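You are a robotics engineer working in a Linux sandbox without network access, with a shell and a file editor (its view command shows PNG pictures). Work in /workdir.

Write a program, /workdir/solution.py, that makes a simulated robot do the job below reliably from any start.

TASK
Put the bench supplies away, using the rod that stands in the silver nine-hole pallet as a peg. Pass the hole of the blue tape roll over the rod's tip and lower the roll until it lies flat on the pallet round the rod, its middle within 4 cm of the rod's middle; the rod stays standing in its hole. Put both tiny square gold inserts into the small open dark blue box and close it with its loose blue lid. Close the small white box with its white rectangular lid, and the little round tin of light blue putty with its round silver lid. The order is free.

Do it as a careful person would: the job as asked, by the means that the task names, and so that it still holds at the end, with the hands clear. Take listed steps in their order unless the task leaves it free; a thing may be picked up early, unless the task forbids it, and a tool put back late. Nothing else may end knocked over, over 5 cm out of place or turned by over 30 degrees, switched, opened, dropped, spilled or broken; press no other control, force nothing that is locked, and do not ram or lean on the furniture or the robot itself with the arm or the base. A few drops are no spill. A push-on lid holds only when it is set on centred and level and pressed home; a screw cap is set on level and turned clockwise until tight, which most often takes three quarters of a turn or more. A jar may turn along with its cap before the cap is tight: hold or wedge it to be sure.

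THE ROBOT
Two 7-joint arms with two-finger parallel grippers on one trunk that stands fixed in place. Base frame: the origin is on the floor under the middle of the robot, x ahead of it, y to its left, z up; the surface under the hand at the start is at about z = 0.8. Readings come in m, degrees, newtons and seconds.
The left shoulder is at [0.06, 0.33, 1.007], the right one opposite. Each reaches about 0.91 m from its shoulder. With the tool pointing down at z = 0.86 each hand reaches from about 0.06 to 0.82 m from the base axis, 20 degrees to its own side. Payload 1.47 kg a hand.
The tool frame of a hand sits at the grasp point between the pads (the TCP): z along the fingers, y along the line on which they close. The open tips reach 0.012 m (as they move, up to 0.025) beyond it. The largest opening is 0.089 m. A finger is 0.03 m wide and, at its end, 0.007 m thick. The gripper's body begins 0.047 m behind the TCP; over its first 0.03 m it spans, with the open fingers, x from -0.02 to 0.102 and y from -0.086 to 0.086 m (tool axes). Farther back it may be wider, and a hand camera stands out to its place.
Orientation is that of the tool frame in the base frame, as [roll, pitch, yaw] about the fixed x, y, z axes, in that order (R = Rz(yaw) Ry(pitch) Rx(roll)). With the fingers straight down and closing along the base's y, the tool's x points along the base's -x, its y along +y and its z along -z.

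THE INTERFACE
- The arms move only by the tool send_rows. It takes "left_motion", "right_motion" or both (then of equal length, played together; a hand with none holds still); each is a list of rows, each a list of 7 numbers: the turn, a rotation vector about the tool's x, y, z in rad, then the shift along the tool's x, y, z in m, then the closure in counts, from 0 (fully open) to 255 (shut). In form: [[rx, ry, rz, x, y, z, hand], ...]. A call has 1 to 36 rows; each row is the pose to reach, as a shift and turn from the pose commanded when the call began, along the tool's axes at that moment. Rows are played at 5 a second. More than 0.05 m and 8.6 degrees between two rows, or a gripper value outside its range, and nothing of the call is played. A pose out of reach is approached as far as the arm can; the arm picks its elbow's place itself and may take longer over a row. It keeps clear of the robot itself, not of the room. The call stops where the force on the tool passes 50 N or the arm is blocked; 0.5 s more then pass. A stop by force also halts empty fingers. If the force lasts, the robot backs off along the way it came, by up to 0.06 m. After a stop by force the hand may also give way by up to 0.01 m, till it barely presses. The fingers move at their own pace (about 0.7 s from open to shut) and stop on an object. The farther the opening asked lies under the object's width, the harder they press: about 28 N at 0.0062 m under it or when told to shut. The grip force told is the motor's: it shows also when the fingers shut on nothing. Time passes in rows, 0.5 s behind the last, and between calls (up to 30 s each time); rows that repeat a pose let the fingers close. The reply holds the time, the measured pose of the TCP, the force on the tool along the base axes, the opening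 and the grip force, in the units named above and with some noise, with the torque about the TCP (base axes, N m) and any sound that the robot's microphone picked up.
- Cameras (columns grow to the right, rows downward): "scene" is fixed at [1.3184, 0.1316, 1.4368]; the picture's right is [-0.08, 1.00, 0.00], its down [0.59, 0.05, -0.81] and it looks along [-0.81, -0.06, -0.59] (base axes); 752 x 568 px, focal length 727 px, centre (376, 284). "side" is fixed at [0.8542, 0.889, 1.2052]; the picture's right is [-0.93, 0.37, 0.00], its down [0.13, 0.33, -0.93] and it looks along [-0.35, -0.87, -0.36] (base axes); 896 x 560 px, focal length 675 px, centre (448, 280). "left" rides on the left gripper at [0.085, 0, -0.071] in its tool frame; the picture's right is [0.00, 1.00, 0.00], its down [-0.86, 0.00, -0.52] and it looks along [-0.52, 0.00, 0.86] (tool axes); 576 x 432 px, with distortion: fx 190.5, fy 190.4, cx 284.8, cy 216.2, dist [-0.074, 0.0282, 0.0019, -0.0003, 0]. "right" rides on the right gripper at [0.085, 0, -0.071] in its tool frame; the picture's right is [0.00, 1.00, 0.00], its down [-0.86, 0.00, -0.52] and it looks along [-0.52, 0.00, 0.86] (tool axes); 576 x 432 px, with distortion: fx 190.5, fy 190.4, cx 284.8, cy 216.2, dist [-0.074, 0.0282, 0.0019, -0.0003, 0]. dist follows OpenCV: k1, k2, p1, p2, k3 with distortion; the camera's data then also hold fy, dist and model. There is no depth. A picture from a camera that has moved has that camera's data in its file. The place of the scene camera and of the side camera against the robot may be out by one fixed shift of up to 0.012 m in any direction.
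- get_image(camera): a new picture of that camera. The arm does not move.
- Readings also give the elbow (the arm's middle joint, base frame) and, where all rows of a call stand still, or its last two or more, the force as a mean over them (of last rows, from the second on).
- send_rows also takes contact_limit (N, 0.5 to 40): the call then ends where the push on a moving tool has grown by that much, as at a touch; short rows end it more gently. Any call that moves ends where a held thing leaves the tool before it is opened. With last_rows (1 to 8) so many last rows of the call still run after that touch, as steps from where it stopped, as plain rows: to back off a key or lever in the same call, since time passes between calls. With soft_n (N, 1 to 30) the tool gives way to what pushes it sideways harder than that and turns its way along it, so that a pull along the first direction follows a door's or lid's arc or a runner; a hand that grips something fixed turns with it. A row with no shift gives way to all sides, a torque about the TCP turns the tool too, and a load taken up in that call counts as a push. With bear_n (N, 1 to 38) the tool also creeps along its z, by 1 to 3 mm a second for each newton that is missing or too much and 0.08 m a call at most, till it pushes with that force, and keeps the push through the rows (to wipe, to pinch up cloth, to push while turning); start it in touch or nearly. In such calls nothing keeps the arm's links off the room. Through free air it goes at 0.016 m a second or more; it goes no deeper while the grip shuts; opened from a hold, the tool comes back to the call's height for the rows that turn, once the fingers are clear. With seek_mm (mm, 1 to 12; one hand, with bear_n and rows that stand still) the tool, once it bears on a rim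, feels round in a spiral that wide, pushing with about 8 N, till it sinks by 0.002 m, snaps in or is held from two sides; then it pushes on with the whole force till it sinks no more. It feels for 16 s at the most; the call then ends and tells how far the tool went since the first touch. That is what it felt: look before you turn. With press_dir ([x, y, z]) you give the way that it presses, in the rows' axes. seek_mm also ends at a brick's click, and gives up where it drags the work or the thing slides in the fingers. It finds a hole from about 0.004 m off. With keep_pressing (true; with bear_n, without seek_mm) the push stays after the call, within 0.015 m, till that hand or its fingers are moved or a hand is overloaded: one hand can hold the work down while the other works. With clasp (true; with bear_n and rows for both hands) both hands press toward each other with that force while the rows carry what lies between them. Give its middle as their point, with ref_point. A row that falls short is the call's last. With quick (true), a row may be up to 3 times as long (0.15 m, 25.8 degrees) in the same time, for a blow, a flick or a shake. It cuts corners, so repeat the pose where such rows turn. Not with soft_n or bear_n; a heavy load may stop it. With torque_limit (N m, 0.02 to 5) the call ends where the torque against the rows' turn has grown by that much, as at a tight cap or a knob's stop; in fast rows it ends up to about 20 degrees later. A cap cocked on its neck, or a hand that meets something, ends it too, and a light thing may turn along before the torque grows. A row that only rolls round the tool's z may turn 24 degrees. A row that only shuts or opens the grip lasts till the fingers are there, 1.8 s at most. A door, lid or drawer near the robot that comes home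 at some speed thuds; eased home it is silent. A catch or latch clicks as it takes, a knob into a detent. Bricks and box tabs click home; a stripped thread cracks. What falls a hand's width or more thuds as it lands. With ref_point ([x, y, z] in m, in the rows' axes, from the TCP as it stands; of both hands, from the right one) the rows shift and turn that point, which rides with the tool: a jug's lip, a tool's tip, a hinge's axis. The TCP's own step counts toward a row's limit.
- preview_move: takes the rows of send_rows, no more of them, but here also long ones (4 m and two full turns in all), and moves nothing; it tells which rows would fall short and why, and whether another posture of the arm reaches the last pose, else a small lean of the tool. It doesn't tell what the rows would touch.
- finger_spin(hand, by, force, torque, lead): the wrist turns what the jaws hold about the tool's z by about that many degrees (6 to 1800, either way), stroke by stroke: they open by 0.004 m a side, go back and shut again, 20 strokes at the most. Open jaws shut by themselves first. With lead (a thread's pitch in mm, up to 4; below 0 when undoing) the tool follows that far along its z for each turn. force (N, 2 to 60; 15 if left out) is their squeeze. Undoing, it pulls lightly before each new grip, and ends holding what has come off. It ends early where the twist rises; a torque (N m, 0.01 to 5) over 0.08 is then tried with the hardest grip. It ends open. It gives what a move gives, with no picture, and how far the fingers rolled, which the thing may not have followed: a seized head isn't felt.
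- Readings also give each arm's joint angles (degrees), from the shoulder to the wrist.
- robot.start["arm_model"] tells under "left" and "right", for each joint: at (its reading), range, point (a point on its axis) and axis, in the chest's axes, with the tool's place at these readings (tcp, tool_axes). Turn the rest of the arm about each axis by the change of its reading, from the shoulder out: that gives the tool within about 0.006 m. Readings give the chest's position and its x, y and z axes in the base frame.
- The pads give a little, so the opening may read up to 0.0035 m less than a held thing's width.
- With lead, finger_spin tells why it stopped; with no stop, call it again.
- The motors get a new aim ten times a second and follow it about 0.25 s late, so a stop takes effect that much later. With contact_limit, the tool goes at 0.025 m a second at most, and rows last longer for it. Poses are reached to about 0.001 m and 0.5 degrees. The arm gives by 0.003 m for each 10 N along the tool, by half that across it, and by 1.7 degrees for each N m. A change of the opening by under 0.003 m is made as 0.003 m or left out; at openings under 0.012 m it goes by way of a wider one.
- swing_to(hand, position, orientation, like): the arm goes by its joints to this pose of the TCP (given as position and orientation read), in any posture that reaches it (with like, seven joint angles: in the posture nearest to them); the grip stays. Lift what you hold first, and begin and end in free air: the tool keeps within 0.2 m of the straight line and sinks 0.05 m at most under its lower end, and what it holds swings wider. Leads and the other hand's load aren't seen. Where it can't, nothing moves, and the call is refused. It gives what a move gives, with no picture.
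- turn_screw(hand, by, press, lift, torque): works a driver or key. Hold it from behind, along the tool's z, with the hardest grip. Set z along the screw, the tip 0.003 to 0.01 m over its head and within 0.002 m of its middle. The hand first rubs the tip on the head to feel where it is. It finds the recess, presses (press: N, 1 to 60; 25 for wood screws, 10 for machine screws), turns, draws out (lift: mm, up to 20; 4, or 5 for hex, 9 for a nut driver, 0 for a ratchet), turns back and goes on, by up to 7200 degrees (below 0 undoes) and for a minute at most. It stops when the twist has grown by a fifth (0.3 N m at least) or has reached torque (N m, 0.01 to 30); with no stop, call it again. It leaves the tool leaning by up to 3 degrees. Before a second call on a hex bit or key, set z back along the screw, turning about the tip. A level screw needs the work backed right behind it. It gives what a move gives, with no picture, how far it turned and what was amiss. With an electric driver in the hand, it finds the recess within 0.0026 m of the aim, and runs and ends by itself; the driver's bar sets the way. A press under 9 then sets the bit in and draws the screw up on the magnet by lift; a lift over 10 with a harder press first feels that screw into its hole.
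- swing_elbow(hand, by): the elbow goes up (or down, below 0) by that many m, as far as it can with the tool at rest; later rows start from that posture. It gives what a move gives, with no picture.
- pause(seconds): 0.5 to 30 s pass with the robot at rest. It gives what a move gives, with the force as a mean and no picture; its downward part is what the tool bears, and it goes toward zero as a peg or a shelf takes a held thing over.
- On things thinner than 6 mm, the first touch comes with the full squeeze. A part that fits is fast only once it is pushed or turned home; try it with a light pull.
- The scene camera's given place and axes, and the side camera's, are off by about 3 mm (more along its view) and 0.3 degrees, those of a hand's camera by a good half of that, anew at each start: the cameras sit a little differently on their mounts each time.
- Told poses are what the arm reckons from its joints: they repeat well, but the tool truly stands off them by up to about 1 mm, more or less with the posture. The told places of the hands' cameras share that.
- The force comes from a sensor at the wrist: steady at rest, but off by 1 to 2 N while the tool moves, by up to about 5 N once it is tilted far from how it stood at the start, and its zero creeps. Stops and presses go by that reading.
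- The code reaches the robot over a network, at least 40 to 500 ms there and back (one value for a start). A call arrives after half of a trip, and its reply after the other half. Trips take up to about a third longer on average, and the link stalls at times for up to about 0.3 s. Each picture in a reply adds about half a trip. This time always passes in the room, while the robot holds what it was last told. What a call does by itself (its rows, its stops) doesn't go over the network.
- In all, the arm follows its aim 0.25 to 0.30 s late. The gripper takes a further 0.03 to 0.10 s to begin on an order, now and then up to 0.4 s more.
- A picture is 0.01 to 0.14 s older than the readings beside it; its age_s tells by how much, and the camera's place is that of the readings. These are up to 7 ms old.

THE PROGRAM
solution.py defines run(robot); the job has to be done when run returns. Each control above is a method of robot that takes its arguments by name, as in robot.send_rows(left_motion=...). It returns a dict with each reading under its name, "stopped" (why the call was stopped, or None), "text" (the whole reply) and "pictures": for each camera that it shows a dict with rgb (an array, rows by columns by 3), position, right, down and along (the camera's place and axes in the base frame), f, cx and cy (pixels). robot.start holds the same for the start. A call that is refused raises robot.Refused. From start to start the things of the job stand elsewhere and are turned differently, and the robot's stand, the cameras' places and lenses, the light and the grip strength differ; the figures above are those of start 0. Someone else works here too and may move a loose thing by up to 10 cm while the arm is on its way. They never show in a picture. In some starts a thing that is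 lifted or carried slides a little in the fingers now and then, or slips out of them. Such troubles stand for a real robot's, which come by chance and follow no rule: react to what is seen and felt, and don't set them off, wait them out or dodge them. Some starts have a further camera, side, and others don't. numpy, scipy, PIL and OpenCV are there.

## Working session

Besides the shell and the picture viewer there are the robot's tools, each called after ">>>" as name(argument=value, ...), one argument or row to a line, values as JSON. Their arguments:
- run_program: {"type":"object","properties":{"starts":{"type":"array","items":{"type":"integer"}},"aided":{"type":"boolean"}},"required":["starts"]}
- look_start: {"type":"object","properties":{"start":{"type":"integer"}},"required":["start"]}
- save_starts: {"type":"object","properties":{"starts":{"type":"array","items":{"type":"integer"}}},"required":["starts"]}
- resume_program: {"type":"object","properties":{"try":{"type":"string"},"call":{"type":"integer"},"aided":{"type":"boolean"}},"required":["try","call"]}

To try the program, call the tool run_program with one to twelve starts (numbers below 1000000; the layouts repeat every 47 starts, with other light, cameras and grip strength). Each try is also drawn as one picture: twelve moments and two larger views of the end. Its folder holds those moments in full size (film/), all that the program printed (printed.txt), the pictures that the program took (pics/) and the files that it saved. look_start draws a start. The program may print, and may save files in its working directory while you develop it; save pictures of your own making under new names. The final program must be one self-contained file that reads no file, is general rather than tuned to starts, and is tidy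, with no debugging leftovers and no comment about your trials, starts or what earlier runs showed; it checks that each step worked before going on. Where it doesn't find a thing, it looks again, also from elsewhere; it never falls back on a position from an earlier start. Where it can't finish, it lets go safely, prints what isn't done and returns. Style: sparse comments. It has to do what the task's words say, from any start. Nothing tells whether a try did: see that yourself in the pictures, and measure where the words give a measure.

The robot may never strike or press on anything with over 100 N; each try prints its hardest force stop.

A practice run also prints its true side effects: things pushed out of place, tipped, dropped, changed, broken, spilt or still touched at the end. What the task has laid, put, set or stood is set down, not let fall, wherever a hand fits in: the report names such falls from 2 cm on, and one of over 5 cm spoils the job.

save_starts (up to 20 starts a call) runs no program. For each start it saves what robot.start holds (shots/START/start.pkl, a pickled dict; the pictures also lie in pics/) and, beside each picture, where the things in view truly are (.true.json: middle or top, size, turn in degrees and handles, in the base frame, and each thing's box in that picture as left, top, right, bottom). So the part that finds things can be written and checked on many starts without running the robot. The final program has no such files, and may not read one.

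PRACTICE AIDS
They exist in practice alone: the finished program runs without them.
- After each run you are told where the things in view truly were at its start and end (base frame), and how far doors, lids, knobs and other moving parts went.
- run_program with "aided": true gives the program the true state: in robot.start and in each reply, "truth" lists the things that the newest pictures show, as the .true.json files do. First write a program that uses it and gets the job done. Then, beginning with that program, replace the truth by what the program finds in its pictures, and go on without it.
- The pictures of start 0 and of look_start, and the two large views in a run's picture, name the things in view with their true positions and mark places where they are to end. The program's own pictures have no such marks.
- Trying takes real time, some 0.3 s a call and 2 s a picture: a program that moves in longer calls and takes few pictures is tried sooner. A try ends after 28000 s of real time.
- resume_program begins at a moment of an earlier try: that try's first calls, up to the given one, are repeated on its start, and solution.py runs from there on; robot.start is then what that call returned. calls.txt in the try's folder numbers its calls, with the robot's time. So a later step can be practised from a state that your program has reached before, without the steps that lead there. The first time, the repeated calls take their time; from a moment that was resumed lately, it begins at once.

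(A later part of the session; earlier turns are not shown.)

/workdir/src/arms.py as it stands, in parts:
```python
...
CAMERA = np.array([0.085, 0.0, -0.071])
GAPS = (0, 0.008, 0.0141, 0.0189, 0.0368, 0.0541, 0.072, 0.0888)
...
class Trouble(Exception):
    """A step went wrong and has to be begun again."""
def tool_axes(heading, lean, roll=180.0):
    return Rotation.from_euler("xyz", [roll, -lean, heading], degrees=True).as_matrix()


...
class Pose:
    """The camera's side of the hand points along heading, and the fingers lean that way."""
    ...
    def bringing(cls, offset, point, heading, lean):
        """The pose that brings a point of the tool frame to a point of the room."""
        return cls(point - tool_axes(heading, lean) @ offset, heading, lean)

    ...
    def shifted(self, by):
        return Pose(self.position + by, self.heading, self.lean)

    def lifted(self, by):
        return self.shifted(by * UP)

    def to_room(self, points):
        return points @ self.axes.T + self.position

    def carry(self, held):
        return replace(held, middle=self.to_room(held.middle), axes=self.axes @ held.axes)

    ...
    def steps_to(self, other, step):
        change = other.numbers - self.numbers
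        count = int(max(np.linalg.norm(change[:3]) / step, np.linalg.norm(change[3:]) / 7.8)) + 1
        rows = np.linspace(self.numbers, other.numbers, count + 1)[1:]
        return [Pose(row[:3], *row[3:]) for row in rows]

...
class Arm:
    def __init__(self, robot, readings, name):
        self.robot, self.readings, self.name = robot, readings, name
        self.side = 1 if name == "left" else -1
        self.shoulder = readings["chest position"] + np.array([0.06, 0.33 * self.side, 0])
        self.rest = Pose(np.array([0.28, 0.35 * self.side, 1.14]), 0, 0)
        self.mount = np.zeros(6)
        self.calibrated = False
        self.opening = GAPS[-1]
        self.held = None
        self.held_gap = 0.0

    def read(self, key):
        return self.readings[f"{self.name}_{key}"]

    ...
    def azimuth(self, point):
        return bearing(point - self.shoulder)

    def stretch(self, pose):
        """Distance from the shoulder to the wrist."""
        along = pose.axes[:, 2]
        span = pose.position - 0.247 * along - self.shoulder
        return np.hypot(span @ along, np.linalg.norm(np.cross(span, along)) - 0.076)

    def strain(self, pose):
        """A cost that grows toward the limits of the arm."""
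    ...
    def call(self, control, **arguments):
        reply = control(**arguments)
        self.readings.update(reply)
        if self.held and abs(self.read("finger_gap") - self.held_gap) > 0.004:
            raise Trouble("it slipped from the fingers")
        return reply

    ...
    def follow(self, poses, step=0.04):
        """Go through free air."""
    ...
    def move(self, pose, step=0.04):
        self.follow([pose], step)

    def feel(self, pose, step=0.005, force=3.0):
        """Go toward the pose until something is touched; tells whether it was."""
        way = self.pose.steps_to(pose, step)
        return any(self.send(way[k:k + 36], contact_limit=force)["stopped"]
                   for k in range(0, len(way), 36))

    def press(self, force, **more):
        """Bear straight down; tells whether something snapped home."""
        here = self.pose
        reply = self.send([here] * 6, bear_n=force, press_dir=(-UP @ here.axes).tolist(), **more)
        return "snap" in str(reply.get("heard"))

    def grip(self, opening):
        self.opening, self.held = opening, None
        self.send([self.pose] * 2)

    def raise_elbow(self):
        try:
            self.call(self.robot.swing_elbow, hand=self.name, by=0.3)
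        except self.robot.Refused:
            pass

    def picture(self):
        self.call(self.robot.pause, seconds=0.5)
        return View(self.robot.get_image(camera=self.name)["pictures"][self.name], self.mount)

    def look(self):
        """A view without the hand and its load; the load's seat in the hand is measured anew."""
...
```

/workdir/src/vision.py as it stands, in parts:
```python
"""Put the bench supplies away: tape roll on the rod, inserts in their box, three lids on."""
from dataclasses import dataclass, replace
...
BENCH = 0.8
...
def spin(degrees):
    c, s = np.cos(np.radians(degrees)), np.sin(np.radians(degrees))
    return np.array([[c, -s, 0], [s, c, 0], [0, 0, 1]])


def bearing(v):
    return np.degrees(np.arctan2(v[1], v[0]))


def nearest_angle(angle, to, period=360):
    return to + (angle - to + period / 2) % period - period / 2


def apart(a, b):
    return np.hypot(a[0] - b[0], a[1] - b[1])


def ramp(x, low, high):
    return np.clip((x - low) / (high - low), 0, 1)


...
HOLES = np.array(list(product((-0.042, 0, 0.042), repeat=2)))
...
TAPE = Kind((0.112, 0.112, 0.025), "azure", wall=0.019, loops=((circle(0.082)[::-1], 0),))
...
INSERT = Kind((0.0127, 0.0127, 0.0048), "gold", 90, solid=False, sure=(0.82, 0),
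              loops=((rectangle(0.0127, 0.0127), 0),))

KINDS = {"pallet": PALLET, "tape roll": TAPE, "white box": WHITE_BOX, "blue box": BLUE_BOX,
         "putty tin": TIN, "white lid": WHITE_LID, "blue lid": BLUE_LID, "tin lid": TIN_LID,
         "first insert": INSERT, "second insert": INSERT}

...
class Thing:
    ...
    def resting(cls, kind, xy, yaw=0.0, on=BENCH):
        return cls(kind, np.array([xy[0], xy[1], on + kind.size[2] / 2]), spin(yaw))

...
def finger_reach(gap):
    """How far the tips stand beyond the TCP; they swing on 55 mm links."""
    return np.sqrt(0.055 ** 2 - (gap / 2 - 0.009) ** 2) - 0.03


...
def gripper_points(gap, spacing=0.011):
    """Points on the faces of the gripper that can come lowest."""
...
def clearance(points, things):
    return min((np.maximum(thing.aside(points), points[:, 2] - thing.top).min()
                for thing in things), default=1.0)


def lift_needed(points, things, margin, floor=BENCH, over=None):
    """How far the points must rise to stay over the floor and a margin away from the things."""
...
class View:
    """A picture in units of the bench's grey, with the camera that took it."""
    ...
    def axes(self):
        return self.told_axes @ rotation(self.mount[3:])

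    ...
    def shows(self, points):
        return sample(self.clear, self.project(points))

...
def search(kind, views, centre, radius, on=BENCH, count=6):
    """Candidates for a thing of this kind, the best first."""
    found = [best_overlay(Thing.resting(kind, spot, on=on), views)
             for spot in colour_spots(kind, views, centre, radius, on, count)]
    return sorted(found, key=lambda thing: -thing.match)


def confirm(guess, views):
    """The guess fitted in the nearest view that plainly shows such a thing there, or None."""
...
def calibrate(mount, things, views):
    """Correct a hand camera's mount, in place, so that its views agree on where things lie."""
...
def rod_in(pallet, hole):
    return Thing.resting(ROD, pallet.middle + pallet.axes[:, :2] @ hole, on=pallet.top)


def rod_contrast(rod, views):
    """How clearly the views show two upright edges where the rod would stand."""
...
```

```bash
cd /workdir && cat > src/job.py <<'E'


# ---------------------------------------------------------------- holds and places

CRUISE = BENCH + 0.06
LEANS = (0, 8, 16, 24, 32, 40)
LIDS = {"white lid": ("white box", 0.01), "blue lid": ("blue box", 0.01),
        "tin lid": ("putty tin", 0.0045)}  # what it closes, and how deep it sinks over the rim


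@dataclass(frozen=True, eq=False)
class Hold:
    held: Thing   # in the tool frame
    width: float
    spare: float  # from the finger tips down to the thing's underside
    cost: float

    @property
    def opening(self):
        return self.width + (0.011 if self.held.kind is INSERT else 0.016)


def holds(kind):
    """Ways to have a level thing between the finger tips."""
    spare = kind.size[2] * (0.2 if kind.size[2] > 0.01 else 0.1)
    depth = kind.size[2] - spare
    if kind is TAPE:
        grips = [(0.0208, 0, 0, side * 0.0455) for side in (1, -1)]
    elif kind is INSERT:
        grips = [(kind.size[0], 0, ahead, 0) for ahead in (0, 0.008, -0.008)]
    else:
        grips = [(kind.size[0], 90, 0, 0), (kind.size[1], 0, 0, 0)][:2 if kind.period else 1]
    for (width, yaw, ahead, beside), lean in product(grips, LEANS):
        pose = Pose(np.zeros(3), 0, lean)
        pad = pose.to_room(np.array(list(product(
            np.linspace(-0.015, 0.015, 61), [0], finger_reach(width) - np.linspace(0, 0.03, 61)))))
        lowest = pad[:, 2].min()
        centre = pad[pad[:, 2] < lowest + depth, 0].mean()
        thing = Thing.resting(kind, (centre + ahead, beside), yaw, lowest - spare)
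        if not (ahead and lean):
            yield Hold(pose.take(thing), width, spare,
                       (lean / 30) ** 2 + 50 * abs(ahead) + 10 * width)


def level_poses(arm, held, goal, askew=0):
    """Tool poses that have the held thing level, and placed and turned like the goal."""
    up = held.axes[:, 2]
    lean = np.degrees(np.arctan2(up[0], -up[2]))
    period = held.kind.period or 20
    heading = goal.yaw + askew - bearing(tool_axes(0, lean) @ held.axes[:, 0])
    heading = nearest_angle(heading if held.kind.period else 0, arm.azimuth(goal.middle), period)
    count = 180 // period
    return [Pose.bringing(held.middle, goal.middle, heading + k * period, lean)
            for k in range(-count, count + 1)]


def grasp_options(thing, arm, held):
    askew = (0, 14, -14, 28, -28) if thing.kind is INSERT else (0,)
    return [((turn / 20) ** 2, pose) for turn in askew
            for pose in level_poses(arm, held, thing, turn)]


def lid_options(box, arm, held):
    goal = Thing.resting(held.kind, box.middle, box.yaw, box.top)
    return [(0, pose) for pose in level_poses(arm, held, goal)]


def insert_options(box, arm, held):
    """Over the middle of the box, with the finger tips as deep in its mouth as they fit."""
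    options, fingers = [], gripper_points(0.022)
    first = nearest_angle(box.yaw, arm.azimuth(box.middle), 30)
    for turn, lean in product(range(-90, 91, 30), LEANS):
        pose = Pose.bringing(held.middle, box.middle, first + turn, lean)
        points = pose.to_room(np.r_[fingers, held.corners])
        pose = pose.lifted(lift_needed(points, [box], 0.002, over=0.001))
        fall = pose.to_room(held.middle)[2] - held.kind.size[2] / 2 - box.bottom - box.kind.wall
        if fall < 0.048:
            options.append((ramp(fall, 0.038, 0.048) ** 2 * 2, pose))
    return options


def tape_options(pallet, rod, arm, held):
    """Round the rod, and set in from it toward the middle of the pallet."""
    inward = bearing(pallet.middle - rod.middle)
    places = [rod.middle + spin(inward + turn)[:, 0] * 0.016 for turn in (0, 50, -50)]
    return [(0.2 * (k > 0), pose) for k, place in enumerate(places)
            for pose in level_poses(arm, held, Thing.resting(TAPE, place, on=pallet.top))]


# ---------------------------------------------------------------- the job

class Job:
    def __init__(self, robot):
        self.robot = robot
        readings = dict(robot.start)
        self.arms = [Arm(robot, readings, name) for name in ("right", "left")]
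        self.things = {}
        self.rod_hole = None
        self.blocked = []

    @property
    def rods(self):
        """The rod, or as long as its hole isn't known, one for every hole."""
        holes = HOLES if self.rod_hole is None else [self.rod_hole]
        return [rod_in(self.things["pallet"], hole) for hole in holes if "pallet" in self.things]

    def obstacles(self, *but):
        return [thing for name, thing in self.things.items() if name not in but] + self.rods

    # -------------------------------------------- getting about

    def start(self):
        for arm in self.arms:
            twist = arm.pose.heading - arm.azimuth(arm.pose.position)
            arm.follow([replace(arm.rest, heading=np.clip(twist, -140, 140)), arm.rest])
            arm.raise_elbow()

    def clear_of_things(self, arm, pose, floor=BENCH, margin=0.015):
        points = pose.to_room(arm.body())
        return pose.lifted(max(0, lift_needed(points, self.obstacles(), margin, floor, 0.01)))

    def route(self, arm, goal):
        way = [arm.pose, *arm.pose.steps_to(goal, 0.025)]
        far = not arm.pose.near(goal, 0.06, 20)
        points = np.array([pose.to_room(arm.body(0.025)) for pose in way])
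        lift = lift_needed(points, self.obstacles(), 0.025 if far else 0.012,
                           CRUISE if far else BENCH, 0.015 if far else 0.008)
        straight = np.array([pose.position[2] for pose in way])
        heights = ndimage.grey_dilation(straight + np.maximum(lift, 0),
                                        structure=np.array([-0.06, -0.03, 0, 0, 0, -0.03, -0.06]))
        if lift.max() > 0:
            way = [pose.lifted(by) for pose, by in zip(way, heights - straight)]
            arm.follow([*way, goal])
        else:
            arm.move(goal)

    def rest(self, arm):
        if not arm.pose.near(arm.rest, 0.02, 10):
            self.route(arm, arm.rest)
            arm.raise_elbow()

    def travel(self, arm, goal):
        for other in self.arms:
            if other is not arm:
                self.rest(other)
        self.route(arm, goal)

    # -------------------------------------------- finding things

    def nearest_arm(self, point):
        return min(self.arms, key=lambda arm: apart(arm.shoulder, point))

    def view_from_above(self, arm, point, twist=0, height=1.075):
        eye = np.r_[point[:2], height]
        for _ in range(30):
            pose = Pose.bringing(CAMERA, eye, arm.azimuth(eye) + twist, 0 if twist else 20)
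            if arm.stretch(pose) < 0.61:
                break
            eye[:2] += 0.02 * (arm.shoulder - eye)[:2]
        self.travel(arm, self.clear_of_things(arm, pose))
        return arm.look()

    def fixed_views(self):
        return [View(self.robot.get_image(camera=camera)["pictures"][camera])
                for camera in ("scene", "side") if camera in self.robot.start["pictures"]]

    def recognise(self, name, views, centre, radius, on=BENCH):
        """Note the thing's place if a hand's view plainly shows it within the radius."""
        kind = KINDS[name]
        alike = [thing for thing in self.obstacles(name)
                 if thing.kind.tint == kind.tint and thing.top > on + 0.003]
        for guess in search(kind, views, centre, radius, on):
            found = confirm(guess, [view for view in views if view.on_hand])
            if found and all(apart(found.middle, thing.middle)
                             > 0.4 * (kind.size[0] + thing.kind.size[0]) for thing in alike):
                self.things[name] = found
                return True
        return False

    def survey(self, names, wider=0.0):
        views = self.fixed_views()
        first = views + [arm.look() for arm in self.arms]
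        guesses = [guess.middle for kind in KINDS.values() if kind is not INSERT
                   for guess in search(kind, first, (0.45, 0), 0.75, count=3)[:1]]
        area = spin(np.clip(bearing(np.median(guesses, axis=0)), -50, 50) if guesses else 0)
        spots = [area @ (ahead, beside, 0) for ahead, beside in (
            (0.5, -0.3), (0.7, -0.3), (0.7, -0.07), (0.7, 0.16), (0.5, 0.16), (0.5, -0.07))]
        for arm in self.arms:
            mine = [spot for spot in spots if self.nearest_arm(spot) is arm]
            arm.views = [self.view_from_above(arm, spot) for spot in mine]
            if mine:
                middle = (np.mean(mine, axis=0) + 0.45 * area[:, 0]) / 2
                arm.views += [self.view_from_above(arm, middle, twist) for twist in (70, -70)]
            views += arm.views
        for name in names:
            self.recognise(name, views, 0.6 * area[:, 0], 0.7)
        for arm in self.arms:
            calibrate(arm.mount, self.things.values(), arm.views)
        for name, thing in self.things.items():
            self.things[name] = confirm(thing, [view for view in views if view.on_hand]) or thing
        if "pallet" in self.things and self.rod_hole is None:
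            self.rod_hole = HOLES[np.argmax([rod_contrast(rod, views) for rod in self.rods])]
        note_things(self, "survey")  # DEV

    def notice(self, view, wanted):
        """Bring the things in view up to date; tells whether the wanted one is among them."""
        missed = []
        for name, thing in self.things.items():
            close = apart(thing.middle, view.eye) < 0.2 and view.shows(thing.corners).mean() > 0.8
            if close or name == wanted:
                found = confirm(thing, [view])
                self.things[name] = found or thing
                if not found:
                    missed.append(name)
        for name in list(missed):
            thing = self.things[name]
            if self.recognise(name, [view], thing.middle, 0.13, thing.bottom):
                note("moved", name, apart(thing.middle, self.things[name].middle))  # DEV
                missed.remove(name)
        return wanted not in missed

    def watch(self, arm, name):
        """Look until the thing is seen to lie still; gives the last view, or None if unseen."""
        for _ in range(6):
            before, view = self.things[name], arm.look()
            if not self.notice(view, name):
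                note("unseen", name)  # DEV
                return None
            if apart(before.middle, self.things[name].middle) < 0.003:
                break
        return view

    def find(self, name, arm=None):
        if name in self.things:
            place = self.things[name].middle
            arm = arm or self.nearest_arm(place)
            for twist in (0, 60, -60):
                if self.notice(self.view_from_above(arm, place, twist, 1.04), name):
                    return
        raise Trouble(f"the {name} is not to be seen")

    # -------------------------------------------- choosing poses

    def cheapest(self, arm, options, gap, obstacles):
        """The best of the (cost, pose) options for reach, free room and the way there."""
        other = next(other for other in self.arms if other is not arm)
        here, body, ranked = arm.pose, gripper_points(round(gap, 3)), []
        for cost, pose in options:
            cost += arm.strain(pose) + 0.3 * (not here.near(pose, 0.15, 6))
            cost += 4 * ramp(apart(pose.position, other.rest.position), 0.28, 0.14) ** 2
            cost += 3 * sum(pose.near(failed, 0.004, 10) for failed in self.blocked)
            ranked.append((cost, pose))
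        best = (np.inf, None)
        for cost, pose in sorted(ranked, key=lambda option: option[0]):
            if cost >= best[0]:
                break
            points = pose.to_room(body)
            near = [thing for thing in obstacles if apart(thing.middle, pose.position) < 0.4]
            room = clearance(points, near)
            rise = lift_needed(points, near, 0.02, CRUISE, 0.015)
            cost += 5 * ramp(room, 0.014, 0) ** 2 + 0.3 * arm.strain(pose.lifted(max(rise, 0.02)))
            if room > 0.002 and cost < best[0]:
                best = (cost, pose)
        return best

    def choose_grasp(self, name, target, places):
        """The arm, hold and pose that serve best both for taking the thing and for placing it."""
        thing, plans = self.things[name], []
        for arm, hold in product(self.arms, list(holds(KINDS[name]))):
            cost, pose = self.cheapest(arm, grasp_options(thing, arm, hold.held), hold.opening,
                                       self.obstacles(name))
            if pose:
                more, place = self.cheapest(arm, places(arm, hold.held), hold.opening,
                                            self.obstacles(name, target))
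                if place:
                    plans.append((hold.cost + cost + more, arm, hold, pose))
        if not plans:
            raise Trouble(f"no hand gets at the {name} and its place")
        return min(plans, key=lambda plan: plan[0])[1:]

    # -------------------------------------------- taking and bringing

    def fetch(self, name, target, places):
        view = None
        for _ in range(8):
            arm, hold, pose = self.choose_grasp(name, target, places)
            arm.opening = hold.opening
            above = self.clear_of_things(arm, pose.lifted(0.045))
            if view and arm.pose.near(above, 0.02, 8):
                break
            self.travel(arm, above)
            view = self.watch(arm, name)
            if not view:
                self.find(name)
        else:
            raise Trouble(f"the {name} could not be brought into view")
        note("grasp", name, arm.name, pose.numbers, hold.width, hold.held.middle)  # DEV
        arm.move(pose.lifted(max(arm.pose.position[2], above.position[2]) - pose.position[2]))
        if arm.feel(pose.lifted(0.004)):
            self.blocked.append(pose)
            raise Trouble(f"something is in the way at the {name}")
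        before, close = self.things[name], arm.look()
        thing = confirm(before, [close])
        if not thing or apart(thing.middle, before.middle) > 0.005:
            raise Trouble(f"the {name} is not between the fingers")
        swing = finger_reach(hold.width) - finger_reach(arm.read("finger_gap"))
        height = hold.spare + swing * np.cos(np.radians(pose.lean))
        pose = pose.shifted((thing.middle - before.middle) * [1, 1, 0])
        if arm.feel(pose.lifted(-height - 0.004), 0.001, 2.5):
            note("touch", arm.pose.position[2] + height - pose.position[2])  # DEV
            pose = pose.lifted(arm.pose.position[2] + height - pose.position[2])
        arm.move(pose, 0.002)
        arm.grip(0)
        gap = arm.read("finger_gap")
        if abs(gap - hold.width) > 0.004:
            raise Trouble(f"the fingers did not get the {name}")
        seat = arm.pose.take(thing).middle
        arm.held = replace(hold.held, middle=np.array([seat[0], *hold.held.middle[1:]]))
        arm.held_gap = gap
        arm.views = arm.views[:10] + [view, close]
        calibrate(arm.mount, self.things.values(), arm.views)
        note("gap", gap, "mount", arm.mount)  # DEV
        del self.things[name]
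        return arm

    def bring(self, arm, target, places, lookout):
        """Carry the load near its place; gives the pose for that as the target is seen now."""
        seen = False
        for _ in range(8):
            _, pose = self.cheapest(arm, places(arm, arm.held), arm.held_gap + 0.011,
                                    self.obstacles(target))
            if not pose:
                raise Trouble(f"this hold does not get at the {target}")
            stand = self.clear_of_things(arm, pose.shifted(spin(pose.heading) @ lookout))
            if seen and arm.pose.near(stand, 0.015, 8):
                note("place", target, pose.numbers, "held", arm.held.middle, arm.held.match)  # DEV
                note_place(self, arm, target)  # DEV
                return pose
            self.travel(arm, stand)
            seen = self.watch(arm, target)
            if not seen:
                self.find(target, arm)
        raise Trouble(f"the {target} could not be brought into view")

    def let_go(self, arm, rise=0.03):
        arm.grip(min(arm.read("finger_gap") + 0.009, GAPS[-1]))
        arm.move(arm.pose.lifted(rise), 0.015)

    # -------------------------------------------- the steps

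    def put_lid_on(self, name):
        target, depth = LIDS[name]

        def places(arm, held):
            return lid_options(self.things[target], arm, held)

        arm = self.fetch(name, target, places)
        for attempt in range(4):
            pose = self.bring(arm, target, places, (-0.045, 0, 0.02))
            arm.move(pose.lifted(arm.pose.position[2] - pose.position[2]), 0.02)
            arm.feel(pose.lifted(0.004))
            touched = arm.feel(pose.lifted(-depth - 0.003), 0.001)
            sunk = pose.position[2] - arm.pose.position[2]
            note("lid", touched, "sunk", sunk, "off", arm.pose.numbers - pose.numbers, arm.readings.get("heard"))  # DEV
            home = touched and sunk > 0.4 * depth and any(arm.press(force) for force in (12, 19, 26))
            note("home", home, pose.position[2] - arm.pose.position[2])  # DEV
            if home:
                self.things[name] = arm.pose.carry(arm.held)
                self.let_go(arm)
                del self.things[target]
                return
            arm.move(arm.pose.lifted(0.02), 0.005)
        raise Trouble(f"the {name} does not go on")

    def put_insert_in(self, name):
        def places(arm, held):
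            return insert_options(self.things["blue box"], arm, held)

        arm = self.fetch(name, "blue box", places)
        pose = self.bring(arm, "blue box", places, (-0.01, 0, 0.025))
        arm.move(pose.lifted(0.015), 0.01)
        touched = arm.feel(pose, 0.002, 2.5)
        note("insert", touched, arm.pose.position[2] - pose.position[2], arm.pose.to_room(arm.held.middle))  # DEV
        self.let_go(arm)

    def put_tape_on(self, name):
        def places(arm, held):
            return tape_options(self.things["pallet"], self.rods[0], arm, held)

        arm = self.fetch(name, "pallet", places)
        pose = self.bring(arm, "pallet", places, (-0.03, 0, 0.095))
        arm.move(pose.lifted(0.092), 0.02)
        touched = arm.feel(pose.lifted(0.008)) or arm.feel(pose.lifted(-0.008), 0.0015)
        note("tape", touched, arm.pose.position[2] - pose.position[2])  # DEV
        self.things[name] = arm.pose.carry(arm.held)
        self.let_go(arm, 0.085)


def run(robot):
    job = Job(robot)
    job.start()
    job.survey(KINDS)
    for step, name in ((job.put_lid_on, "white lid"), (job.put_insert_in, "first insert"), (job.put_insert_in, "second insert"),
                       (job.put_lid_on, "blue lid"), (job.put_lid_on, "tin lid"), (job.put_tape_on, "tape roll")):
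        try:
            step(name)
        except Trouble as trouble:
            print(name, "TROUBLE", trouble)
            for arm in job.arms:
                if arm.pose.position[2] < 1.1:
                    job.let_go(arm)
    for arm in job.arms:
        job.rest(arm)
E
cat > src/dev.py <<'E'


# ---- development only
import pickle, time, traceback
_LOG, _PICS, _STATE = [], [], {"t": 0, "n": 0, "truth": {}, "last": {}, "elbow": 0}
_NAMES = {'masking tape': 'tape roll', 'aluminium rod pallet': 'pallet', 'insert box': 'blue box', 'label box': 'white box', 'putty tin': 'putty tin', 'putty tin lid': 'tin lid', 'insert box lid': 'blue lid', 'label box lid': 'white lid', 'carbide rod blank': 'rod', 'square carbide insert': 'insert'}
def _fmt(x):
    if isinstance(x, (float, np.floating)): return ('%.4f' % x).replace('0.', '.', 1) if abs(x) < 1 else '%.3f' % x if abs(x) < 1.5 else '%.1f' % x
    if isinstance(x, (np.ndarray, list, tuple)): return '[' + ' '.join(map(_fmt, x)) + ']'
    return str(x)
def note(*a): _LOG.append('%3d %5.1f ' % (_STATE["n"], _STATE["t"]) + ' '.join(map(_fmt, a)))
def _true(name, near):
    c = _STATE["truth"].get('insert' if 'insert' in name else name)
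    return min(c, key=lambda t: apart(t['centre'], near)) if c else None
def note_things(job, tag):
    out = []
    for n, t in [*job.things.items(), *(('rod', r) for r in job.rods[:1])]:
        u = _true(n, t.middle)
        out.append('%s %.2f' % (n, t.match) + (' %.0fmm' % (1000 * apart(u['centre'], t.middle)) if u else _fmt(t.middle[:2])))
    note(tag, '; '.join(out), 'MISSING' if len(job.things) < len(KINDS) else '')
def note_place(job, arm, target):
    load = arm.pose.carry(arm.held); name = next(n for n, k in KINDS.items() if k is load.kind)
    box = job.things[target]; a, b = _true(name, load.middle), _true(target, box.middle)
    if a and b:
        R = spin(arm.pose.heading)
        note('   err load', (load.middle - a['centre']) @ R, 'box', (box.middle - b['centre']) @ R, 'tilt', a['tilt'], float(np.degrees(np.arccos(min(1, load.axes[2, 2])))))
class _Robot:
    def __init__(s, robot):
        s.r, s.start, s.Refused = robot, robot.start, robot.Refused
        s.take(robot.start)
    def take(s, rep):
        _STATE["t"] = rep.get('time_s', _STATE["t"])
        _STATE["last"].update({k: v for k, v in rep.items() if k not in ('pictures', 'text')})
        fresh = {}
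        for t in rep.get('truth') or []:
            if t['name'] in _NAMES: fresh.setdefault(_NAMES[t['name']], []).append(t)
        if 'insert' in fresh: fresh['insert'] += _STATE["truth"].get('insert', [])[:40]
        _STATE["truth"].update(fresh)
        if 'right_elbow' in rep: _STATE["elbow"] = min(_STATE["elbow"], rep['right_elbow'][1])
    def __getattr__(s, name):
        def call(**kw):
            rep = getattr(s.r, name)(**kw)
            _STATE["n"] += 1
            s.take(rep)
            if name == 'get_image': _PICS.append((_STATE["n"], kw['camera'], dict(_STATE["last"])))
            odd = {k: v for k, v in rep.items() if k not in s.start and not any(w in k for w in ('mean force', 'joints allow', 'taken', 'truth'))}
            if odd or (rep.get('stopped') and 'contact_limit' not in kw): note('  >>', name, {k: v for k, v in kw.items() if k in ('bear_n', 'seek_mm')}, (rep.get('stopped') or '')[:150], str(odd)[:300])
            return rep
        return call
_run, _print = run, print
def print(*a):
    note('PRINT', *a); _print(*a)
def run(robot):
    t0 = time.process_time()
    try:
        _run(_Robot(robot))
    except Exception:
        print(traceback.format_exc()[-700:])
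    note('end cpu', time.process_time() - t0, 'elbow', _STATE["elbow"])
    open('notes.txt', 'w').write('\n'.join(_LOG) + '\n')
    pickle.dump(_PICS, open('looks.pkl', 'wb'))
E
cat > build.py <<'E'
import sys
final='final' in sys.argv
s=''.join(open(f'src/{p}.py').read() for p in ('vision','arms','job'))
if final: s=''.join(l for l in s.splitlines(True) if '# DEV' not in l)
else:
    s+=open('src/dev.py').read()
    for extra in sys.argv[1:]: s+=open(extra).read()
open('solution.py','w').write(s); compile(s,'solution.py','exec'); print(len(s.splitlines()),'lines')
E
sed -i 's/        self.calibrated = False/        self.views = []/' src/arms.py; python3 build.py && python3 -c "
import solution as S, time
t=time.time()
for k in (S.INSERT,S.TAPE,S.TIN_LID): print([(S._fmt(h.held.middle)) for h in S.holds(k)][:6])
print(S.gripper_points(0.03).shape,S.gripper_points(0.03,0.025).shape,time.time()-t)"
```

```text
1150 lines
['[.0000 -.0000 .0230]', '[-.0045 -.0000 .0245]', '[-.0099 -.0000 .0244]', '[-.0118 -.0000 .0242]', '[-.0128 -.0000 .0241]', '[-.0134 -.0000 .0238]']
['[.0000 -.0455 .0175]', '[-.0011 -.0455 .0194]', '[-.0025 -.0455 .0208]', '[-.0043 -.0455 .0216]', '[-.0063 -.0455 .0216]', '[-.0084 -.0455 .0207]']
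['[.0000 -.0000 .0206]', '[-.0029 -.0000 .0223]', '[-.0082 -.0000 .0225]', '[-.0107 -.0000 .0223]', '[-.0120 -.0000 .0220]', '[-.0129 -.0000 .0216]']
(1185, 3) (351, 3) 0.06374430656433105
```

>>> run_program(
  starts=[0,8],
  aided=true,
)

```text
start 0: the program ran to its end; ended at 295 s after 172 calls; force stops 0; side effects: none; picture: runs/008_start0/film.png
truly, at the start (base frame, m): masking tape middle [0.782, -0.158, 0.812], turned -160.0 degrees; aluminium rod pallet middle [0.551, -0.108, 0.833], turned 166.0 degrees; square carbide insert middle [0.691, 0.277, 0.802], turned 114.0 degrees; insert box middle [0.628, 0.28, 0.823], turned 75.0 degrees; square carbide insert middle [0.825, 0.373, 0.802], turned -95.0 degrees; label box middle [0.602, 0.212, 0.822], turned 94.0 degrees; putty tin middle [0.545, 0.116, 0.806], turned 30.0 degrees; carbide rod blank middle [0.597, -0.076, 0.894], turned 166.0 degrees; putty tin lid middle [0.47, 0.073, 0.803], turned 180.0 degrees; insert box lid middle [0.47, 0.333, 0.806], turned 180.0 degrees; label box lid middle [0.47, 0.203, 0.806], turned 180.0 degrees; felt oiling block middle [0.49, 0.5, 0.812], turned -165.0 degrees; ruby tipped master pin middle [0.48, -0.38, 0.852], turned 180.0 degrees
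truly, at the end (base frame, m): masking tape middle [0.586, -0.084, 0.877], turned -162.0 degrees; aluminium rod pallet middle [0.551, -0.108, 0.833], turned 166.0 degrees; square carbide insert middle [0.627, 0.28, 0.804], turned 65.0 degrees; insert box middle [0.629, 0.28, 0.823], turned 75.0 degrees; square carbide insert middle [0.617, 0.287, 0.807], turned -115.0 degrees; label box middle [0.603, 0.211, 0.822], turned 94.0 degrees; putty tin middle [0.547, 0.115, 0.806], turned 30.0 degrees; ruby tipped master pin middle [0.48, -0.38, 0.852], turned 180.0 degrees; machine hatch door middle [0.49, -0.546, 1.366], slid to 0.0 (shut 0.0, open 0.37); master pin stand middle [0.48, -0.38, 0.82], turned 180.0 degrees; measuring spindle middle [0.45, -0.72, 1.124], turned to 0.0 degrees (shut 0.0, open 360.0); felt oiling block middle [0.49, 0.5, 0.812], turned -165.0 degrees
truly, parts that move: machine hatch door slides from 0 (shut) to 370 (open) mm: 0 at the start, 0 to 0 on the way, 0 at the end; measuring spindle turns from 0 (shut) to 360 (open) degrees: 0 at the start, 0 to 0 on the way, 0 at the end; spare key turns from 0 (shut) to 360 (open) degrees: 0 at the start, 0 to 0 on the way, 0 at the end; log-in key turns from 0 (shut) to 90 (open) degrees: 90 at the start, 90 to 90 on the way, 90 at the end; measure start button slides from 0 (shut) to 3 (open) mm: -0 at the start, -0 to -0 on the way, -0 at the end

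start 8: the program ran to its end; ended at 340 s after 212 calls; force stops 0; side effects: none; picture: runs/008_start8/film.png
truly, at the start (base frame, m): masking tape middle [0.695, -0.222, 0.812], turned -67.0 degrees; aluminium rod pallet middle [0.427, -0.203, 0.833], turned -1.0 degrees; square carbide insert middle [0.72, 0.267, 0.802], turned -47.0 degrees; insert box middle [0.462, 0.319, 0.823], turned 170.0 degrees; square carbide insert middle [0.636, 0.205, 0.802], turned -24.0 degrees; label box middle [0.651, 0.128, 0.822], turned 131.0 degrees; putty tin middle [0.48, 0.188, 0.806], turned 8.0 degrees; machine hatch door middle [0.44, -0.596, 1.366], slid to 0.0 (shut 0.0, open 0.37); insert box lid middle [0.42, 0.218, 0.806], turned 180.0 degrees; label box lid middle [0.42, 0.088, 0.806], turned 180.0 degrees; felt oiling block middle [0.44, 0.45, 0.812], turned -165.0 degrees; ruby tipped master pin middle [0.43, -0.43, 0.852], turned 180.0 degrees; carbide rod blank middle [0.389, -0.244, 0.894], turned -1.0 degrees; master pin stand middle [0.43, -0.43, 0.82], turned 180.0 degrees; optics carriage middle [0.4, -0.909, 1.22], slid to -0.0 (shut 0.0, open -0.05); putty tin lid middle [0.42, -0.042, 0.803], turned 180.0 degrees
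truly, at the end (base frame, m): masking tape middle [0.389, -0.228, 0.877], turned -124.0 degrees; aluminium rod pallet middle [0.427, -0.203, 0.833], turned -1.0 degrees; square carbide insert middle [0.471, 0.319, 0.808], turned 154.0 degrees; insert box middle [0.463, 0.319, 0.823], turned 171.0 degrees; square carbide insert middle [0.457, 0.317, 0.808], turned 41.0 degrees; label box middle [0.651, 0.128, 0.822], turned 131.0 degrees; putty tin middle [0.48, 0.188, 0.806], turned 8.0 degrees; carbide rod blank middle [0.389, -0.244, 0.894], turned -1.0 degrees; ruby tipped master pin middle [0.43, -0.43, 0.852], turned 180.0 degrees; master pin stand middle [0.43, -0.43, 0.82], turned 180.0 degrees; insert box lid middle [0.463, 0.319, 0.843], turned 171.0 degrees; felt oiling block middle [0.44, 0.45, 0.812], turned -165.0 degrees; putty tin lid middle [0.484, 0.186, 0.813], turned -153.0 degrees; machine hatch door middle [0.44, -0.596, 1.366], slid to 0.0 (shut 0.0, open 0.37); rubber stamp middle [0.45, 0.6, 0.839], turned -100.0 degrees
truly, parts that move: machine hatch door slides from 0 (shut) to 370 (open) mm: 0 at the start, 0 to 0 on the way, 0 at the end; optics carriage slides from 0 (shut) to -50 (open) mm: -0 at the start, -0 to -0 on the way, -0 at the end
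white lid TROUBLE the white lid does not go on
tin lid TROUBLE the tin lid does not go on
Traceback (most recent call last):
  File "solution.py", line 1145, in run
    _run(_Robot(robot))
    ~~~~^^^^^^^^^^^^^^^
  File "solution.py", line 1089, in run
    job.rest(arm)
    ~~~~~~~~^^^^^
  File "solution.py", line 815, in rest
    self.route(arm, arm.rest)
    ~~~~~~~~~~^^^^^^^^^^^^^^^
  File "solution.py", line 811, in route
    arm.move(goal)
    ~~~~~~~~^^^^^^
  File "solution.py", line 628, in move
    self.follow([pose], step)
    ~~~~~~~~~~~^^^^^^^^^^^^^^
  File "solution.py", line 625, in follow
    raise Trouble(f"the {self.name} arm did not get there")
<run_path>.Trouble: the right arm did not get there
```

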